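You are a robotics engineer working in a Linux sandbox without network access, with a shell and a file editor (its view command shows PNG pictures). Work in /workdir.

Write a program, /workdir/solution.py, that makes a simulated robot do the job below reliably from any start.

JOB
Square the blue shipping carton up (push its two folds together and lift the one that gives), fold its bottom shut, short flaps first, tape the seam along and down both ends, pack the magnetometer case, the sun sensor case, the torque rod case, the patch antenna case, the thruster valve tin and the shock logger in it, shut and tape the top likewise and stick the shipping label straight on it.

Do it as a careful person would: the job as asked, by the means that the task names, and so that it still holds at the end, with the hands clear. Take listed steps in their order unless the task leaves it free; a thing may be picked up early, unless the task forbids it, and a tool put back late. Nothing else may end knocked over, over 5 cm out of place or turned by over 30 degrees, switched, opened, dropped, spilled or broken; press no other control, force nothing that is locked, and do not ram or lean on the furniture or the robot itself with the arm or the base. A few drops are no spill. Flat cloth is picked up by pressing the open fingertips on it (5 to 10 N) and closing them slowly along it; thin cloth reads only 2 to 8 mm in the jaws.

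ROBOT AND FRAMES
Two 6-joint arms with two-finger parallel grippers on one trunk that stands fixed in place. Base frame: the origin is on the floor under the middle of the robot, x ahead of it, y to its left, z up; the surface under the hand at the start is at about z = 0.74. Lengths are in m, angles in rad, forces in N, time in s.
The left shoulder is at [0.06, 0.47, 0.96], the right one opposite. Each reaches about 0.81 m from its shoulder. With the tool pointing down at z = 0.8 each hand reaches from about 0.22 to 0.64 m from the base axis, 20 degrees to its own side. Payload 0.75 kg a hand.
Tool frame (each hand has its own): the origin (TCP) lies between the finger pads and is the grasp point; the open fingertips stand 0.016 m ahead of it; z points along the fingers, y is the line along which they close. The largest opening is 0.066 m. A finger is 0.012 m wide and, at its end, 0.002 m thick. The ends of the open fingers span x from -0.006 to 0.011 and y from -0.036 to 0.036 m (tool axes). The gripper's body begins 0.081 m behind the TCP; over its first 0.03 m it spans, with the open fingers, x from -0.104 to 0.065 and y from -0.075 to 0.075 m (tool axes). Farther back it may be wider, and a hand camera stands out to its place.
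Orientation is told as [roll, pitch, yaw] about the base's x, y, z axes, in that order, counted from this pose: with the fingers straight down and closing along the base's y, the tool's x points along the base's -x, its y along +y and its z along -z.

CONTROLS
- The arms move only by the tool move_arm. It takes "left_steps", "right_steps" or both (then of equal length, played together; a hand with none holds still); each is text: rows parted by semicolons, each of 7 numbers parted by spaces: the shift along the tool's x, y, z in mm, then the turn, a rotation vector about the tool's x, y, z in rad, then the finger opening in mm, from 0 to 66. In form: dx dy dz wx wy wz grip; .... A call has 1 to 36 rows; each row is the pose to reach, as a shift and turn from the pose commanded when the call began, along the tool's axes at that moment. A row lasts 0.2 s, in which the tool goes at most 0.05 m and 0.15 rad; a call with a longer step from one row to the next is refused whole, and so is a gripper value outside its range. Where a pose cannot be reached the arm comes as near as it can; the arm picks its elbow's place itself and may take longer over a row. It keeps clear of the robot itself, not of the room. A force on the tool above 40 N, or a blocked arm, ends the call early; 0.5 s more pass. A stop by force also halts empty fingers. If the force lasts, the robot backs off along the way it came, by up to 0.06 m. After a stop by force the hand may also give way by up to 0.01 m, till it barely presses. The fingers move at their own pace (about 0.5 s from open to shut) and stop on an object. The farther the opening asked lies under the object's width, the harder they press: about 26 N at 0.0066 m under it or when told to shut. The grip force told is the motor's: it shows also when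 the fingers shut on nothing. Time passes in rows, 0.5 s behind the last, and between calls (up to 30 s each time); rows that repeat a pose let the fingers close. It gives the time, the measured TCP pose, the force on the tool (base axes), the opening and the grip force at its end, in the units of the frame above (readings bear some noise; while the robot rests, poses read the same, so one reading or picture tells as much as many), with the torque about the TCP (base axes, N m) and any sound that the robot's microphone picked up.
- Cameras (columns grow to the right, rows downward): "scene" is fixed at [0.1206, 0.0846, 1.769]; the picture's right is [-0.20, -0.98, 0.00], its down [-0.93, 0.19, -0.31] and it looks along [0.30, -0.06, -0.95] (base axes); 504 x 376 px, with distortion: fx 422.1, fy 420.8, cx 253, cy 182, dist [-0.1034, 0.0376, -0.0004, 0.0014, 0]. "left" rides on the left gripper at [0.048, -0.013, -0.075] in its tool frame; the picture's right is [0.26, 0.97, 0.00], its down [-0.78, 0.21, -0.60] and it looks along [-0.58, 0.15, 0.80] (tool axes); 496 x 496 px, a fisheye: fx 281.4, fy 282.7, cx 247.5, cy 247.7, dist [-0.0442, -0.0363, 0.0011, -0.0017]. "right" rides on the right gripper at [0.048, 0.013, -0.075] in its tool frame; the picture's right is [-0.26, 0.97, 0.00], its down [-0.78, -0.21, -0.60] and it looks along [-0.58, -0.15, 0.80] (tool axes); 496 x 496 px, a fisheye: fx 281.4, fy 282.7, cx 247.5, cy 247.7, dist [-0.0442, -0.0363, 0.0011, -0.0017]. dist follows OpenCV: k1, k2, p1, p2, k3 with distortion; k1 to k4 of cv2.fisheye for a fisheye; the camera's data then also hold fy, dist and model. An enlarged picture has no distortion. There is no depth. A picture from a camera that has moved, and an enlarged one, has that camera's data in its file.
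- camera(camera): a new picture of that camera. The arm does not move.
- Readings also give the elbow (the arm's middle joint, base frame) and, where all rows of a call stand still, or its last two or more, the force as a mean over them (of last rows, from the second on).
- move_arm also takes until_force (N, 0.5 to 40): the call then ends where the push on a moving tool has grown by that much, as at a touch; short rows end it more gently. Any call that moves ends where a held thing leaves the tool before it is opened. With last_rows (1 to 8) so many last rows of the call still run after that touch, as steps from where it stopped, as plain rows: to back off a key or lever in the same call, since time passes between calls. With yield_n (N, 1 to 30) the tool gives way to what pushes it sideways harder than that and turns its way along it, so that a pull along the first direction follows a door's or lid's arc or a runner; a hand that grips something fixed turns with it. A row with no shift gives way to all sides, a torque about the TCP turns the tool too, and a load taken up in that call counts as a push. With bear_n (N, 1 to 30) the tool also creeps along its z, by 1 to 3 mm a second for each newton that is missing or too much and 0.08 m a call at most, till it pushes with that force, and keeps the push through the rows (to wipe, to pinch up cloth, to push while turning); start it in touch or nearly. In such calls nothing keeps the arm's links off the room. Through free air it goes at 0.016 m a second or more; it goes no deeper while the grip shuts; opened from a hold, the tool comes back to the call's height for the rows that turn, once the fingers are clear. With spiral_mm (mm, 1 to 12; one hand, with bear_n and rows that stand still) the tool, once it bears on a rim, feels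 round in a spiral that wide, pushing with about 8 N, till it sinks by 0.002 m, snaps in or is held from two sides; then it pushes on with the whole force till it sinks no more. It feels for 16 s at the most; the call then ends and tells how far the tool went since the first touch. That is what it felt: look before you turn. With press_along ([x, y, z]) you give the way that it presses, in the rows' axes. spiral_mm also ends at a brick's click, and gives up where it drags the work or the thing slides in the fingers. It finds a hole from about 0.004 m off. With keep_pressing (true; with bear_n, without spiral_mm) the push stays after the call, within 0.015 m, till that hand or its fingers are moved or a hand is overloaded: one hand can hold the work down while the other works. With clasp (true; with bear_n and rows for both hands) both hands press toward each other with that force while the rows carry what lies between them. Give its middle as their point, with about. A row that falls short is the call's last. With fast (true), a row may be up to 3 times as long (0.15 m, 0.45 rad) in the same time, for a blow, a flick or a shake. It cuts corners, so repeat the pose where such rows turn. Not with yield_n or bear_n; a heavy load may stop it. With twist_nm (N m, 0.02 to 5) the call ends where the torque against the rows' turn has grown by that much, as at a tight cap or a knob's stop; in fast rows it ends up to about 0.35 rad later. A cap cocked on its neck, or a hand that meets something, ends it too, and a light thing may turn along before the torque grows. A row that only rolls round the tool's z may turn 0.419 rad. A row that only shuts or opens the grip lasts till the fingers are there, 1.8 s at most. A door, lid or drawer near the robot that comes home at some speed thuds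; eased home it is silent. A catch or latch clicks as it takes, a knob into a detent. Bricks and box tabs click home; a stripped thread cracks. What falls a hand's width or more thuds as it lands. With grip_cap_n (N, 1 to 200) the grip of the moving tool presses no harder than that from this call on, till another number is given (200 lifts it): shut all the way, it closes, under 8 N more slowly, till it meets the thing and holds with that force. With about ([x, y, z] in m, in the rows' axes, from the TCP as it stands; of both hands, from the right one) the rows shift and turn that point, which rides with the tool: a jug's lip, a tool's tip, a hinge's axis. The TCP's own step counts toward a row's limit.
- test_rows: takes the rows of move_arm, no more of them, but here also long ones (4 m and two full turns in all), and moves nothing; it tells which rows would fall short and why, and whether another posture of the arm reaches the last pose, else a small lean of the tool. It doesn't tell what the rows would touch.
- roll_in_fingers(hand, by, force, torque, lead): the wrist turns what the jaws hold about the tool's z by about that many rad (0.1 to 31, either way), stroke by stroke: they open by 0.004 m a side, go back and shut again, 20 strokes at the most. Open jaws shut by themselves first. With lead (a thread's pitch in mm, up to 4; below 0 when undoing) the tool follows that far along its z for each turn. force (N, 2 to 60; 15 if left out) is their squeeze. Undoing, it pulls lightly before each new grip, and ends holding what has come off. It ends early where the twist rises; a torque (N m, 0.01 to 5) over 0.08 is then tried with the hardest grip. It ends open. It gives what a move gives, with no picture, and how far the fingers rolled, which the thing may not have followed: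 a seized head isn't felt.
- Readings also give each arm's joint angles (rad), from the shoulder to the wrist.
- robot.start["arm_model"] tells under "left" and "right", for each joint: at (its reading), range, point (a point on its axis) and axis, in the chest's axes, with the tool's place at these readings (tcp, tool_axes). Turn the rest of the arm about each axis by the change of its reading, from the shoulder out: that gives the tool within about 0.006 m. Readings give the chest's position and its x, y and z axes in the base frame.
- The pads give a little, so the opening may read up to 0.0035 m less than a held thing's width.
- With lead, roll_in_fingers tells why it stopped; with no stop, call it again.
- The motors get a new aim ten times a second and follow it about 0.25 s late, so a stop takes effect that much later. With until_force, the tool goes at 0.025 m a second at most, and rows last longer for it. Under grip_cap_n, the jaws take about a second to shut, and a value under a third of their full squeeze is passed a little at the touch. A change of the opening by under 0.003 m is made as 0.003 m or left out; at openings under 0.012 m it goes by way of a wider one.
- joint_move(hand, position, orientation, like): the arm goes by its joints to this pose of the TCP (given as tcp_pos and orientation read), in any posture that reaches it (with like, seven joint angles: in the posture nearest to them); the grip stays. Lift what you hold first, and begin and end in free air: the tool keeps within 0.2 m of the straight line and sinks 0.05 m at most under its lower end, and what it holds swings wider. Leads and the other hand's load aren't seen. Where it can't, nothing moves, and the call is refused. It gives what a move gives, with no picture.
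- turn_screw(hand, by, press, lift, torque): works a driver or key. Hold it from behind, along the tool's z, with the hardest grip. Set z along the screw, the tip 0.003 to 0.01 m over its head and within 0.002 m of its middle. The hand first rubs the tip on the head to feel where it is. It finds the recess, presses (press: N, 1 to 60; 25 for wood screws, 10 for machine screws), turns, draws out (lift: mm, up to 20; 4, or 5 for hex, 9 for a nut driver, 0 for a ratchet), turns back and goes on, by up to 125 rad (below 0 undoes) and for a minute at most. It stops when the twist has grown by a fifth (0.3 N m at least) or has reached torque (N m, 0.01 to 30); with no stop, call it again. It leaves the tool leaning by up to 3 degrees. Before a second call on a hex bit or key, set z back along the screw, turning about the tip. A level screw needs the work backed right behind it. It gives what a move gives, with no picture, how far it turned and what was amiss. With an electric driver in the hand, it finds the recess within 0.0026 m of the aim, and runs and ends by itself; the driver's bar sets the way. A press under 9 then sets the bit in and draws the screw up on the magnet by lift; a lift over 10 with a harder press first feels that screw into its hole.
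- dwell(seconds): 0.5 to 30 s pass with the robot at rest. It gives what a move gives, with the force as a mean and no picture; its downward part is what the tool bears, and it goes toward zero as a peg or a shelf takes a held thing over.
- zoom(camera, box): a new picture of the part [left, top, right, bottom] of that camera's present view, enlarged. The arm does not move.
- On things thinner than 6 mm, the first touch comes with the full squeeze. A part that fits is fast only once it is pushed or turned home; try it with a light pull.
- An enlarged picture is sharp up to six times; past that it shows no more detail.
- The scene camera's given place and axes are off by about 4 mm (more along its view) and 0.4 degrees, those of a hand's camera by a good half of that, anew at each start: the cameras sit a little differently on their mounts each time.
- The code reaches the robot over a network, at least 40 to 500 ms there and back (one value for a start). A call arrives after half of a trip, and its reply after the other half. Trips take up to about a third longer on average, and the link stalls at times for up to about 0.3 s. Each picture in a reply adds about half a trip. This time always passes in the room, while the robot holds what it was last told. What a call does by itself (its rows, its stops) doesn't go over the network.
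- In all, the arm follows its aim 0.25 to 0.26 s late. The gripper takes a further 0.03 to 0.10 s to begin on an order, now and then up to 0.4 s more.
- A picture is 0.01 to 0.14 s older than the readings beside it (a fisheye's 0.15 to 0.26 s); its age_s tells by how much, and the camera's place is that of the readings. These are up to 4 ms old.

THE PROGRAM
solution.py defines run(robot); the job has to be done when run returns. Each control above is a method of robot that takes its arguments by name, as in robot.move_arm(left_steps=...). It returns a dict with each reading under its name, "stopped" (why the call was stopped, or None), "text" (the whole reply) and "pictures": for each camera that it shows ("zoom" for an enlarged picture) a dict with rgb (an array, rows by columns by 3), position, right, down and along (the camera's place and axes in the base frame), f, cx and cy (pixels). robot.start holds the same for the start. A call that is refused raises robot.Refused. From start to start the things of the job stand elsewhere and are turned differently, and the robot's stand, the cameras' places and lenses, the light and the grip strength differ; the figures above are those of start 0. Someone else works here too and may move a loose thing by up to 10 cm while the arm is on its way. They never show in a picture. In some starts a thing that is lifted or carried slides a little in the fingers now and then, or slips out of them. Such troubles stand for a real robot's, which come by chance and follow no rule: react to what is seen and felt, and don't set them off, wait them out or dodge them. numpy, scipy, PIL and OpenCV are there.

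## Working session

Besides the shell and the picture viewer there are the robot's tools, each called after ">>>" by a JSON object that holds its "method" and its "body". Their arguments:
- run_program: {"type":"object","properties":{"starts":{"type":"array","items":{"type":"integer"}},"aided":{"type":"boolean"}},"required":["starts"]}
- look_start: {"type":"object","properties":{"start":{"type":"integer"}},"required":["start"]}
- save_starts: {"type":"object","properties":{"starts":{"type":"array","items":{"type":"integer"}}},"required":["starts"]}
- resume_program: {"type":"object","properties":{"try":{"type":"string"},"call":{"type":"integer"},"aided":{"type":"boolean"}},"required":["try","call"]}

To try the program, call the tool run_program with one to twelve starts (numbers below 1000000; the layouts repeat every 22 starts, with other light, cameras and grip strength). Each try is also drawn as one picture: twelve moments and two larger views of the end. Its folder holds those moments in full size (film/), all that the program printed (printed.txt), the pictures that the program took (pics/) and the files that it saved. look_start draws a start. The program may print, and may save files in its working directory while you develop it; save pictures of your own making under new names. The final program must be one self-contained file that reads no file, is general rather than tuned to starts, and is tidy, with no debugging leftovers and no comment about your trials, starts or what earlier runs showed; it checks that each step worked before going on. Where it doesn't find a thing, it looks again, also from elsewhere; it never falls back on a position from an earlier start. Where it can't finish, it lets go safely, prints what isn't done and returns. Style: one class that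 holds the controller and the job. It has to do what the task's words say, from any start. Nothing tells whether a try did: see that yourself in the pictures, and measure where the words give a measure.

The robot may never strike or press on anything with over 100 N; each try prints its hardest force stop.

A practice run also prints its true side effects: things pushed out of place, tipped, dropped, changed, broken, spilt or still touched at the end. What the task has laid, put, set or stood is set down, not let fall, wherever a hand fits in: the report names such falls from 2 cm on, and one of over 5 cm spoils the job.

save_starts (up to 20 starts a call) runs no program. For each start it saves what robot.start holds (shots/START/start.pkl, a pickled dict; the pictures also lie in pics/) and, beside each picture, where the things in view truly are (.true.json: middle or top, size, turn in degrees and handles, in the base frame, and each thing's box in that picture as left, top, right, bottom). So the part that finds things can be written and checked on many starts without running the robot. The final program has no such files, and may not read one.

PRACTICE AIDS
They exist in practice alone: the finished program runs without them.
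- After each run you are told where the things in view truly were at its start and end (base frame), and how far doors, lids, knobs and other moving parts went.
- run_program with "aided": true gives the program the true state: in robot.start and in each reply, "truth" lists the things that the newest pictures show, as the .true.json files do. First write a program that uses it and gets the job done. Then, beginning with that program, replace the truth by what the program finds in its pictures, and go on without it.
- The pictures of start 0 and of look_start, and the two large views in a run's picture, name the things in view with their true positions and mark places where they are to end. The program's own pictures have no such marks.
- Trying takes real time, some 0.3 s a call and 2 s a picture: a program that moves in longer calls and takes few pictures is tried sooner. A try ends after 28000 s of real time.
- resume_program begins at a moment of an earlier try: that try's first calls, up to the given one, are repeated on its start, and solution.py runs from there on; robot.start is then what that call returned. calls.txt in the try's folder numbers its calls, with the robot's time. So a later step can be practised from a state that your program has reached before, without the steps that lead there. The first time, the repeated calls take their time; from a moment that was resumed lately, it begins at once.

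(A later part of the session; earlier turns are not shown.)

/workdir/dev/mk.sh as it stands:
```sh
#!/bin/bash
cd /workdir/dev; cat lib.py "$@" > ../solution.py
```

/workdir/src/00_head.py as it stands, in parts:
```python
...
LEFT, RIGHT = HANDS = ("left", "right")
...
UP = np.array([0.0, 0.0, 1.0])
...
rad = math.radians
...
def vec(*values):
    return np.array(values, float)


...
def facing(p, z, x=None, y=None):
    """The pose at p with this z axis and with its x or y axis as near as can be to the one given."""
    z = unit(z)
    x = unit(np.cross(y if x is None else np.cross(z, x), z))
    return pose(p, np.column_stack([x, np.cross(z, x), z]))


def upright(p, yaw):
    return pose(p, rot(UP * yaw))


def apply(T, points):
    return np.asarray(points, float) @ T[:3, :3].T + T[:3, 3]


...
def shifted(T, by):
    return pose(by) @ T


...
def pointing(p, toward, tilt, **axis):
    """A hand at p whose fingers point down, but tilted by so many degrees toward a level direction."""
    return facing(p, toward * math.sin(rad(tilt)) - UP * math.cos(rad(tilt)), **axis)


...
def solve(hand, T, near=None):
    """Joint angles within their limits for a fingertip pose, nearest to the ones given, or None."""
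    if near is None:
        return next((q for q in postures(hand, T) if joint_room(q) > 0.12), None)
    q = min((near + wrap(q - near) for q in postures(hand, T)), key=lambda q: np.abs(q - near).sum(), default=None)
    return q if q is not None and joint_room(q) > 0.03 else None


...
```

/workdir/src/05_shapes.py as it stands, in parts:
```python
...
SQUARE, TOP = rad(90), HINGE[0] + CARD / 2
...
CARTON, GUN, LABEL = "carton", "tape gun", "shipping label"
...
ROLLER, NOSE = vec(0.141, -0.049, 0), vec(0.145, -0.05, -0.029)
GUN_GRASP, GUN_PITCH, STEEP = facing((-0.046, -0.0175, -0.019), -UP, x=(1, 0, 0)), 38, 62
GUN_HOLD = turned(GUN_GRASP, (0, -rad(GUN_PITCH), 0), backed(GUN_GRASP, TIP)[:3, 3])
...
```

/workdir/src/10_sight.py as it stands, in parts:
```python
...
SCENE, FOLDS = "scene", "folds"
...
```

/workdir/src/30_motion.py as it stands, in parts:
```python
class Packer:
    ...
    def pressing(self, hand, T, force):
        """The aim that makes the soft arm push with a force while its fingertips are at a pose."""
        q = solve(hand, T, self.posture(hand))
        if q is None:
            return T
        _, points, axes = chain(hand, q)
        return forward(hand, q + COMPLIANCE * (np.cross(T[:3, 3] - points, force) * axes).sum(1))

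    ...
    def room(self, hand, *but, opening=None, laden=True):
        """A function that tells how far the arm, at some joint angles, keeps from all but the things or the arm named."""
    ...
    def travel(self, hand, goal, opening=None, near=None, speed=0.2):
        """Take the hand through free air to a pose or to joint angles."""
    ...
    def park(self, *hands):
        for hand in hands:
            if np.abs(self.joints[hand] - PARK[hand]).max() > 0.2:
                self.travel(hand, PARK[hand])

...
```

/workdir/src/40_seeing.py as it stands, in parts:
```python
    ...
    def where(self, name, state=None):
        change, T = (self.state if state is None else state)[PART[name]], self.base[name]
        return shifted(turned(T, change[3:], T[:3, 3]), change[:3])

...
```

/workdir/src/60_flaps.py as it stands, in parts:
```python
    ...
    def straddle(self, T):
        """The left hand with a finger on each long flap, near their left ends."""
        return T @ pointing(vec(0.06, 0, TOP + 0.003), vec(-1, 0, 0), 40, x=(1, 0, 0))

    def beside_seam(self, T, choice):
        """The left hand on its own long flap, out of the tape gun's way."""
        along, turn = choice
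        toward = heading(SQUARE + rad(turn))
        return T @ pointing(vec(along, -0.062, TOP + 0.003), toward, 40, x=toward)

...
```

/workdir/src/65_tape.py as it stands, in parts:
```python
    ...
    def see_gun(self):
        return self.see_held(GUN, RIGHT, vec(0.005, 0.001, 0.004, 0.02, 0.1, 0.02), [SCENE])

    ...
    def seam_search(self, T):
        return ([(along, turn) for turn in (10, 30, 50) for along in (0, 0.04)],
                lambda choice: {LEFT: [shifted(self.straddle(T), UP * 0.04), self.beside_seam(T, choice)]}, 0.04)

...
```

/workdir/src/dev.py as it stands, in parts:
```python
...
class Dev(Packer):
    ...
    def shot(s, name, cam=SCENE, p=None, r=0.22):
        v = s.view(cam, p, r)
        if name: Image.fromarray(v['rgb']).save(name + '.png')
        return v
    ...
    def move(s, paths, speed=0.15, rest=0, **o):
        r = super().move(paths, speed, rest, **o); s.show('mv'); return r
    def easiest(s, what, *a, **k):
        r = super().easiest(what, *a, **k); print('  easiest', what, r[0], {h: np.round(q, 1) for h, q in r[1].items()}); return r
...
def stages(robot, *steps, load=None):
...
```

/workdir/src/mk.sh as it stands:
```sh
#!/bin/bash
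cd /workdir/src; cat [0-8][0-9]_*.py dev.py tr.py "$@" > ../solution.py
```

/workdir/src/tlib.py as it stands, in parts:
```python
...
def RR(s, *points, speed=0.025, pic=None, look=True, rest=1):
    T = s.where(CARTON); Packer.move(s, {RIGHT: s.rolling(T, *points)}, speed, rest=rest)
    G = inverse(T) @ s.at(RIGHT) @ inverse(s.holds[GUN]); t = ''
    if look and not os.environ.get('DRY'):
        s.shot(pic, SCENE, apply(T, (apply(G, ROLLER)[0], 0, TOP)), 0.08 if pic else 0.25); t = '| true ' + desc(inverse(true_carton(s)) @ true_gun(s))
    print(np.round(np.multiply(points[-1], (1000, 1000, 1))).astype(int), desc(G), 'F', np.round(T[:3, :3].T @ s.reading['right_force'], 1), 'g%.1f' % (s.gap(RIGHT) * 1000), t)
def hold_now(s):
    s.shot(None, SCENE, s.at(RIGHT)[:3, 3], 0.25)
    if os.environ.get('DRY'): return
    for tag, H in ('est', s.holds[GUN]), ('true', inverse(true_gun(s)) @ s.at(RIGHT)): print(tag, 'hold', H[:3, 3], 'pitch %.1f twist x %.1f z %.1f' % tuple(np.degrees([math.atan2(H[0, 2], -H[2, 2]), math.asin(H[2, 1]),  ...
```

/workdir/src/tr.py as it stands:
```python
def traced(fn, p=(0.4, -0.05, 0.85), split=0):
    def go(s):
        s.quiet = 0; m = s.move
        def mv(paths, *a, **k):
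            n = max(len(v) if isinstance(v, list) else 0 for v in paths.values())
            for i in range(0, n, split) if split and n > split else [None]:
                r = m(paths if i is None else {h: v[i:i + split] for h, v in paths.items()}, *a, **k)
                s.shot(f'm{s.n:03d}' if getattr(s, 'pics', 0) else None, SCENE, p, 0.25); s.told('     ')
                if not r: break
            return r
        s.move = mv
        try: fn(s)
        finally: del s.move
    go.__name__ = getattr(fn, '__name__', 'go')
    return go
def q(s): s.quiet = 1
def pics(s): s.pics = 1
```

```bash
cd /workdir/src; python3 - <<'E'
s=open('05_shapes.py').read()
s=s.replace("facing((-0.046, -0.0175, -0.019), -UP, x=(1, 0, 0)), 38, 62","facing((-0.046, -0.0175, -0.01), -UP, x=(1, 0, 0)), 50, 66")
open('05_shapes.py','w').write(s)
E
cat > t3.py <<'E'
def second(s):
    s.quiet = 1; s.see_gun(); T = s.where(CARTON); hold_now(s)
    RR(s, (-0.16, -0.04, -48), (-0.142, -0.04, -48), speed=0.04)
    for h in np.arange(-0.04, 0.013, 0.0065): RR(s, (-0.116, h, -48))
    RR(s, (-0.145, 0.012, -45), (-0.135, 0.028, -25), (-0.112, 0.022, -12))
    RR(s, (-0.11, -0.001, -12)); RR(s, (-0.03, -0.001, 0))
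    choices, path, _ = s.seam_search(T)
    H = s.beside_seam(T, s.easiest("hold the carton", choices, path, CARTON, opening=0.04)[0])
    s.move({LEFT: [shifted(s.straddle(T), UP * 0.04), (shifted(H, UP * 0.04), 0.04)]}, 0.1)
    s.move({LEFT: s.pressing(LEFT, H, -UP * 11)}, 0.04)
    RR(s, (0.113, -0.002, 35))
    RR(s, (0.115, 0.022, 42), (0.15, 0.022, 70), (0.15, 0.003, 70))
    for h in np.arange(0.003, -0.05, -0.0065): RR(s, (0.118, h, 70))
    for t in (55, 45, 38): RR(s, (0.122, -0.045, t))
    RR(s, (0.16, -0.04, 45), (0.16, 0.05, 45), speed=0.06); hold_now(s)
    s.move({LEFT: shifted(H, UP * 0.06 - T[:3, 1] * 0.04)}); s.park(LEFT)
    RR(s, (0.05, 0.04, 20), (-0.16, 0.04, -5), speed=0.08); s.shot('c', SCENE, apply(T, (0.12, 0, TOP)), 0.08)
def look(s):
    T = s.where(CARTON); s.park(RIGHT)
    P = T @ pointing(vec(-0.24, 0, 0.09), vec(1, 0, 0), 35, x=(-1, 0, 0))
    for turn in (0, 90, -90, 180):
        Q = P @ upright((0, 0, 0), rad(turn)); q = solve(RIGHT, Q)
        if q is not None and s.room(RIGHT)(q) > 0.02: s.travel(RIGHT, q); s.shot('d', RIGHT, apply(T, (-0.12, 0, 0.02)), 0.06); break
def run(robot): stages(robot, second, '>ta2', 'put_gun_back', '>pb', look, load='gu2')
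E
./mk.sh tlib.py t3.py; ./dry.py 0 | tail -8 | cut -c1-200
```

```text
checkpoint ta2 call 223
== put_gun_back
== >pb
checkpoint pb call 231
== look
  easiest reach the tape gun T {'r': (0.55, [0.1, 0.2, 2.1, -0.0, 1.0, 2.8])}
  easiest swing the tape gun [[0.38, -0.47, 1.01], 72, 1] {'r': (0.55, [0.2, 0.4, 1.4, -0.1, 1.7, 2.9])}
dry end 0 127.8
```

```bash
cd /workdir; ls; ls src; wc -l src/*.py solution.py; cat src/mk.sh 2>/dev/null || cat mk.sh
```

```text
dev
pics
runs
shots
solution.py
src
start0
00_head.py
05_shapes.py
10_sight.py
30_motion.py
40_seeing.py
50_square.py
55_carry.py
60_flaps.py
65_tape.py
dev.py
dry.py
dry_more.py
dryall.sh
lg.sh
mk.sh
old
t1.py
t2.py
t3.py
t4.py
tlib.py
tr.py
y.py
y0.py
y1.py
y2.py
y3.py
ychain.py
   215 src/00_head.py
   113 src/05_shapes.py
   184 src/10_sight.py
   238 src/30_motion.py
   232 src/40_seeing.py
   136 src/50_square.py
   134 src/55_carry.py
   105 src/60_flaps.py
   129 src/65_tape.py
   108 src/dev.py
    39 src/dry.py
     8 src/dry_more.py
    22 src/t1.py
     9 src/t2.py
    24 src/t3.py
     6 src/t4.py
    20 src/tlib.py
    17 src/tr.py
    16 src/y.py
    17 src/y0.py
    10 src/y1.py
    22 src/y2.py
    15 src/y3.py
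    16 src/ychain.py
  1655 solution.py
  3490 total
#!/bin/bash
cd /workdir/src; cat [0-8][0-9]_*.py dev.py tr.py "$@" > ../solution.py
```

```bash
cd /workdir/src; cat 00_head.py 05_shapes.py
```

```text
"""Square up, tape, pack and label a shipping carton with two arms.

Poses are 4 x 4 matrices in the base frame. A hand's pose is that of the point between its fingertips.
"""
import itertools
import math

import cv2
import numpy as np
from scipy.sparse.csgraph import dijkstra
from scipy.spatial.distance import cdist
from scipy.spatial.transform import Rotation

LEFT, RIGHT = HANDS = ("left", "right")
OTHER, SIDES = {LEFT: RIGHT, RIGHT: LEFT}, ((LEFT, 1), (RIGHT, -1))
UP = np.array([0.0, 0.0, 1.0])
TABLE = 0.74
rad = math.radians


class Failed(Exception):
    """A step of the job could not be done."""


# ---------------------------------------------------------------- geometry

def vec(*values):
    return np.array(values, float)


def unit(v):
    return np.asarray(v, float) / np.linalg.norm(v, axis=-1, keepdims=True)


def heading(angle):
    return vec(math.cos(angle), math.sin(angle), 0)


def azimuth(v):
    return math.atan2(v[1], v[0])


def wrap(angle, period=2 * math.pi):
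    return (angle + period / 2) % period - period / 2


def rot(rotvec):
    return cv2.Rodrigues(np.asarray(rotvec, float))[0]


def rotvec(R):
    return Rotation.from_matrix(R).as_rotvec()


def pose(p=(0, 0, 0), R=None):
    T = np.eye(4)
    T[:3, 3] = p
    if R is not None:
        T[:3, :3] = R
    return T


def facing(p, z, x=None, y=None):
    """The pose at p with this z axis and with its x or y axis as near as can be to the one given."""
    z = unit(z)
    x = unit(np.cross(y if x is None else np.cross(z, x), z))
    return pose(p, np.column_stack([x, np.cross(z, x), z]))


def upright(p, yaw):
    return pose(p, rot(UP * yaw))


def apply(T, points):
    return np.asarray(points, float) @ T[:3, :3].T + T[:3, 3]


def inverse(T):
    return pose(-T[:3, :3].T @ T[:3, 3], T[:3, :3].T)


def shifted(T, by):
    return pose(by) @ T


def backed(T, by):
    """The hand pose drawn back along its fingers."""
    return T @ pose((0, 0, -by))


def pitched(degrees):
    return pose(R=rot((0, rad(degrees), 0)))


def rolled(degrees):
    return pose(R=rot((rad(degrees), 0, 0)))


def turned(T, by, about):
    R = rot(by)
    return pose(about - R @ about, R) @ T


def blend(A, B, t):
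    return pose(A[:3, 3] + (B[:3, 3] - A[:3, 3]) * t, A[:3, :3] @ rot(rotvec(A[:3, :3].T @ B[:3, :3]) * t))


def pointing(p, toward, tilt, **axis):
    """A hand at p whose fingers point down, but tilted by so many degrees toward a level direction."""
    return facing(p, toward * math.sin(rad(tilt)) - UP * math.cos(rad(tilt)), **axis)


def apart(A, B):
    """Distance and angle between two poses."""
    return np.linalg.norm(B[:3, 3] - A[:3, 3]), np.linalg.norm(rotvec(A[:3, :3].T @ B[:3, :3]))


# ---------------------------------------------------------------- the arms
# Joints: azimuth, shoulder, elbow, forearm roll, wrist bend, tool roll; right-handed on both arms.

SHOULDER = {LEFT: vec(0.06, 0.47, 0.96), RIGHT: vec(0.06, -0.47, 0.96)}
JOINT_SIGN = {LEFT: vec(-1, 1, 1, -1, 1, -1), RIGHT: np.ones(6)}
JOINT_LOW = vec(-3.054, -1.815, 0.035, -3.054, -1.833, -3.054)
JOINT_HIGH = vec(3.054, 1.222, 3.107, 3.054, 2.199, 3.054)
PARK = {LEFT: vec(1, -0.75, 2.2, 0, 1.55, 0), RIGHT: vec(-1, -0.75, 2.2, 0, 1.55, 0)}
SWING = vec(0.5, 0.5, 0.4, 0.2, 0.2, 0.15)  # about how far each joint moves the hand, in m a rad
UPPER_ARM, FOREARM, HAND, TIP = vec(0.06, 0, 0.3), 0.3, 0.2157, 0.016
FINGERS_DOWN = np.diag([-1.0, 1.0, -1.0])
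OPEN = 0.066
COMPLIANCE = vec(0.0062, 0.005, 0.0045, 0.011, 0.008, 0.05)  # rad a N m
NO_LOAD = (0, (0, 0, 0))


def chain(hand, q):
    """The fingertip pose, and a point on and the axis of each joint."""
    R, frames = np.eye(3), []
    for angle, axis in zip(q, np.eye(3)[[2, 1, 1, 2, 1, 2]]):
        R = R @ rot(axis * angle)
        frames.append((R, R @ axis))
    elbow = SHOULDER[hand] + frames[1][0] @ UPPER_ARM
    wrist = elbow + frames[2][0][:, 2] * FOREARM
    points = np.array([SHOULDER[hand], SHOULDER[hand], elbow, wrist, wrist, wrist])
    return pose(wrist + R[:, 2] * HAND, R), points, np.array([axis for _, axis in frames])


def forward(hand, q):
    return chain(hand, q)[0]


def joint_room(q):
    return min((q - JOINT_LOW).min(), (JOINT_HIGH - q).min())


def spare_reach(hand, T):
    return np.linalg.norm(UPPER_ARM) + FOREARM - math.dist(backed(T, HAND)[:3, 3], SHOULDER[hand])


def postures(hand, T):
    """The two sets of joint angles that give a fingertip pose, or none if it is too far or too near."""
    w = backed(T, HAND)[:3, 3] - SHOULDER[hand]
    d, upper, crank = np.linalg.norm(w), np.linalg.norm(UPPER_ARM), math.atan2(UPPER_ARM[0], UPPER_ARM[2])
    if not 0.1 < d < upper + FOREARM - 0.003:
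        return []
    shoulder = math.atan2(math.hypot(w[0], w[1]), w[2]) - crank
    shoulder -= math.acos((upper ** 2 + d ** 2 - FOREARM ** 2) / (2 * upper * d))
    elbow = math.pi + crank - math.acos((upper ** 2 + FOREARM ** 2 - d ** 2) / (2 * upper * FOREARM))
    M = (rot(UP * azimuth(w)) @ rot((0, shoulder + elbow, 0))).T @ T[:3, :3]
    q = vec(azimuth(w), shoulder, elbow, math.atan2(M[1, 2], M[0, 2]), math.acos(np.clip(M[2, 2], -1, 1)),
            math.atan2(M[2, 1], -M[2, 0]))
    return sorted([q, wrap(q * vec(1, 1, 1, 1, -1, 1) + vec(0, 0, 0, math.pi, 0, math.pi))], key=lambda q: abs(q[3]))


def solve(hand, T, near=None):
    """Joint angles within their limits for a fingertip pose, nearest to the ones given, or None."""
    if near is None:
        return next((q for q in postures(hand, T) if joint_room(q) > 0.12), None)
    q = min((near + wrap(q - near) for q in postures(hand, T)), key=lambda q: np.abs(q - near).sum(), default=None)
    return q if q is not None and joint_room(q) > 0.03 else None


def rehearse(hand, poses, gap=None, start=None, least=0):
    """How easily an arm follows poses, from 0 (not at all) to 1, and the joint angles to begin with.

    What counts is the least of its room in the joints, its spare reach, the bend of its wrist and its gap to things.
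    """
    best, steps = (0, None), [(poses[0], True)]
    for A, B in zip(poses, poses[1:]):
        parts = 1 + int(np.dot(apart(A, B), (16, 4)))
        steps += [(blend(A, B, k / parts), False) for k in range(1, parts)] + [(B, True)]
    for q in postures(hand, poses[0]) if start is None else [start]:
        first, ease = q, 1 - 0.01 * np.abs(q[3::2]).sum()
        for T, key in steps:
            q = solve(hand, T, q)
            if q is None:
                break
            ease = min(ease, joint_room(q) / 0.3, spare_reach(hand, T) / 0.04, q[4] * np.sign(first[4]) / 0.25,
                       gap(q) / 0.02 if gap and key else 1)
            if ease <= max(best[0], least):
                break
        else:
            best = ease, first
    return best


def drag(hand, q, side, load):
    """How far each motor's aim has to lead its joint to bear the arm's weight and a load, and to beat friction."""
    T, points, axes = chain(hand, q)
    masses = (((points[1] + points[2]) / 2, 1.2, 2), ((points[2] + points[3]) / 2, 0.9, 3), (points[3], 0.5, 4),
              (apply(T, (-0.01, 0, 0.08 - HAND)), 0.9, 6))
    weight = sum((np.cross(at - points, -9.81 * mass * UP) * axes).sum(1) * (np.arange(6) < borne_by)
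                 for at, mass, borne_by in masses)
    carried = (np.cross(apply(T, load[1]) - points, -9.81 * load[0] * UP) * axes).sum(1)
    friction = vec(2.7, 10 + 0.85 * abs(weight[1]) + 2.5 * abs(carried[1]), 9.6, 3.2, 4.8, 3.6)
    return (friction * side - vec(0, 2.3, 1.4, 11, 6, 0) * weight) / 1000 - vec(0, 0.0049, 0.0105, 0, 0, 0) * carried



# ---------------------------------------------------------------- shapes
# The robot is a set of balls (x, y, z, radius). A thing is a set of boxes, each its middle and three half edges.

CORNERS = np.array([(x, y, z) for x in (-1, 1) for y in (-1, 1) for z in (-1, 1)])
EDGES = np.array([(a, b) for a in range(8) for b in range(a) if a ^ b in (1, 2, 4)])


def beads(*capsules):
    """Balls strung closely along capsules that are given as (from, to, radius)."""
    return np.array([[*p, r] for a, b, r in capsules
                     for p in np.linspace(a, b, 1 + math.ceil(math.dist(a, b) / max(r, 0.012)))])


def box(middle, size):
    return np.array([[middle, *np.diag(size) / 2]], float)


def placed(T, boxes):
    return np.concatenate([apply(T, boxes[:, :1]), boxes[:, 1:] @ T[:3, :3].T], axis=1)


def drum(middle, radius, height, sides=24):
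    slat = box((0, 0, 0), (2 * radius * math.cos(math.pi / sides / 2), 2 * math.pi * radius / sides, height))
    return np.vstack([placed(upright(middle, 2 * math.pi * k / sides), slat) for k in range(sides // 2)])


def corners(boxes):
    return boxes[:, :1] + CORNERS @ boxes[:, 1:]


def balls_round(boxes, radius=0.012):
    """Balls along the edges of boxes."""
    return beads(*[(a, b, radius) for a, b in corners(boxes)[:, EDGES].reshape(-1, 2, 3)]) * (1, 1, 1, 0.3)


def clearance(balls, boxes):
    half = np.linalg.norm(boxes[:, 1:], axis=2)
    axes = boxes[:, 1:] / half[..., None]
    local = (balls[:, :3] @ axes.reshape(-1, 3).T).reshape(len(balls), -1, 3) - (axes * boxes[:, :1]).sum(2)
    return (np.linalg.norm(np.maximum(np.abs(local) - half, 0), axis=2) - balls[:, 3:]).min()


FINGER = beads(((0.002, 0.001, -0.006), (-0.018, 0.01, -0.05), 0.007),
               ((0.002, 0.001, -0.006), (0.01, 0.01, -0.05), 0.007),
               ((-0.018, 0.01, -0.05), (-0.028, 0.018, -0.085), 0.012),
               ((0.01, 0.01, -0.05), (0.012, 0.018, -0.085), 0.012))
PALM = beads(((-0.022, -0.06, -0.112), (-0.022, 0.06, -0.112), 0.015),
             ((0.01, -0.06, -0.112), (0.01, 0.06, -0.112), 0.015),
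             ((-0.004, 0, -0.135), (0, 0, -0.2), 0.04),
             ((-0.04, 0, -0.145), (-0.086, 0, -0.13), 0.03),
             ((0.03, 0, -0.115), (0.05, 0, -0.098), 0.016))


def finger_balls(opening):
    finger = FINGER + (0, opening / 2, 0, 0)
    return np.vstack([finger, finger * (1, -1, 1, 1)])


def arm_balls(hand, q, opening, *held):
    """The fingers, the rest of the gripper, what it holds, and the arm."""
    T, (shoulder, _, elbow, wrist, _, _), _ = chain(hand, q)
    near = np.vstack([finger_balls(opening), PALM, *held])
    links = np.vstack([np.linspace(shoulder, elbow, 7), np.linspace(elbow, wrist, 9)])
    return np.vstack([np.c_[apply(T, near[:, :3]), near[:, 3]], np.c_[links, [0.06] * 8 + [0.04] * 8]])


# The carton's frame lies in its middle, x along its length and z toward the flaps that are worked on.
# Its sides are counted from the long one at -y, anticlockwise. Flaps are at 0 when straight and at 90 degrees when shut.
CARD, LENGTH, WIDTH, FLAP = 0.0035, 0.24, 0.17, 0.0855
HINGE, SLOT = (0.0505, 0.047), (0.0024, 0.004)
SQUARE, TOP = rad(90), HINGE[0] + CARD / 2
ASTRIDE, CLASP = 0.036, 0.06  # the openings with which the fingers span a fold and hold the carton


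def carton_boxes(shear, upper, lower):
    side = WIDTH * heading(shear)
    nooks = np.array([vec(x * LENGTH, 0, 0) + y * side for x, y in ((-1, -1), (1, -1), (1, 1), (-1, 1))]) / 2
    boxes = []
    for i, (a, b) in enumerate(zip(nooks, np.roll(nooks, -1, 0))):
        along = unit(b - a)
        out = vec(along[1], -along[0], 0)
        middle = (a + b + out * CARD) / 2
        boxes.append([middle, (b - a) / 2 + along * 0.001, UP * HINGE[i % 2], out * CARD / 2])
        for z, angle in ((UP, upper[i]), (-UP, lower)):
            flap = (z * math.cos(angle) - out * math.sin(angle)) * FLAP / 2
            boxes.append([middle + z * HINGE[i % 2] + flap, (b - a) / 2 - along * SLOT[i % 2], flap,
                          (out * math.cos(angle) + z * math.sin(angle)) * CARD / 2])
    return np.array(boxes)


CARTON, GUN, LABEL = "carton", "tape gun", "shipping label"
ITEMS = {"magnetometer case": (0.075, 0.05, 0.028), "sun sensor case": (0.07, 0.045, 0.026),
         "torque rod case": (0.1, 0.028, 0.028), "patch antenna case": (0.055, 0.052, 0.022),
         "thruster valve tin": (0.048, 0.048, 0.032), "shock logger": (0.06, 0.036, 0.02)}
MAGNETOMETER, SUN_SENSOR, ROD, ANTENNA, TIN, LOGGER = ITEMS
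ROLLER, NOSE = vec(0.141, -0.049, 0), vec(0.145, -0.05, -0.029)
GUN_GRASP, GUN_PITCH, STEEP = facing((-0.046, -0.0175, -0.01), -UP, x=(1, 0, 0)), 50, 66
GUN_HOLD = turned(GUN_GRASP, (0, -rad(GUN_PITCH), 0), backed(GUN_GRASP, TIP)[:3, 3])
SHAPES = {name: box((0, 0, 0), size) for name, size in ITEMS.items()}
SHAPES[TIN] = drum((0, 0, 0), ITEMS[TIN][0] / 2, ITEMS[TIN][2])
SHAPES[LABEL] = box((0, 0, 0), (0.114, 0.076, 0.0004))
SHAPES[GUN] = np.vstack([box((-0.0866, -0.017, 0.001), (0.13, 0.0185, 0.03)), drum((0.037, 0.01, 0), 0.053, 0.0535),
                         drum(ROLLER, 0.0115, 0.0565, 8),
                         placed(upright((0.092, 0.016, 0), rad(-61)), box((0, 0, 0), (0.078, 0.001, 0.053))),
                         placed(upright((0.13, -0.029, 0), rad(-29)), box((0, 0, 0), (0.045, 0.001, 0.053)))])
OUTLINES = {**SHAPES, **{name: box((0, 0, 0), np.subtract(size, 0.0016)) for name, size in ITEMS.items()},
            TIN: drum((0, 0, ITEMS[TIN][2] / 2 - 0.0005), ITEMS[TIN][0] / 2, 0.001)}
HEIGHTS = {GUN: 0.029, LABEL: 0.075, **{name: size[2] / 2 for name, size in ITEMS.items()}}
FEEDER = box((0.028, 0, -0.039), (0.125, 0.125, 0.074))
PLATFORM = box((-0.12, 0, 0.533), (0.6, 1.4, 0.6))
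WORKTOP = ((0.2, -0.72), (0.85, 0.72))
```

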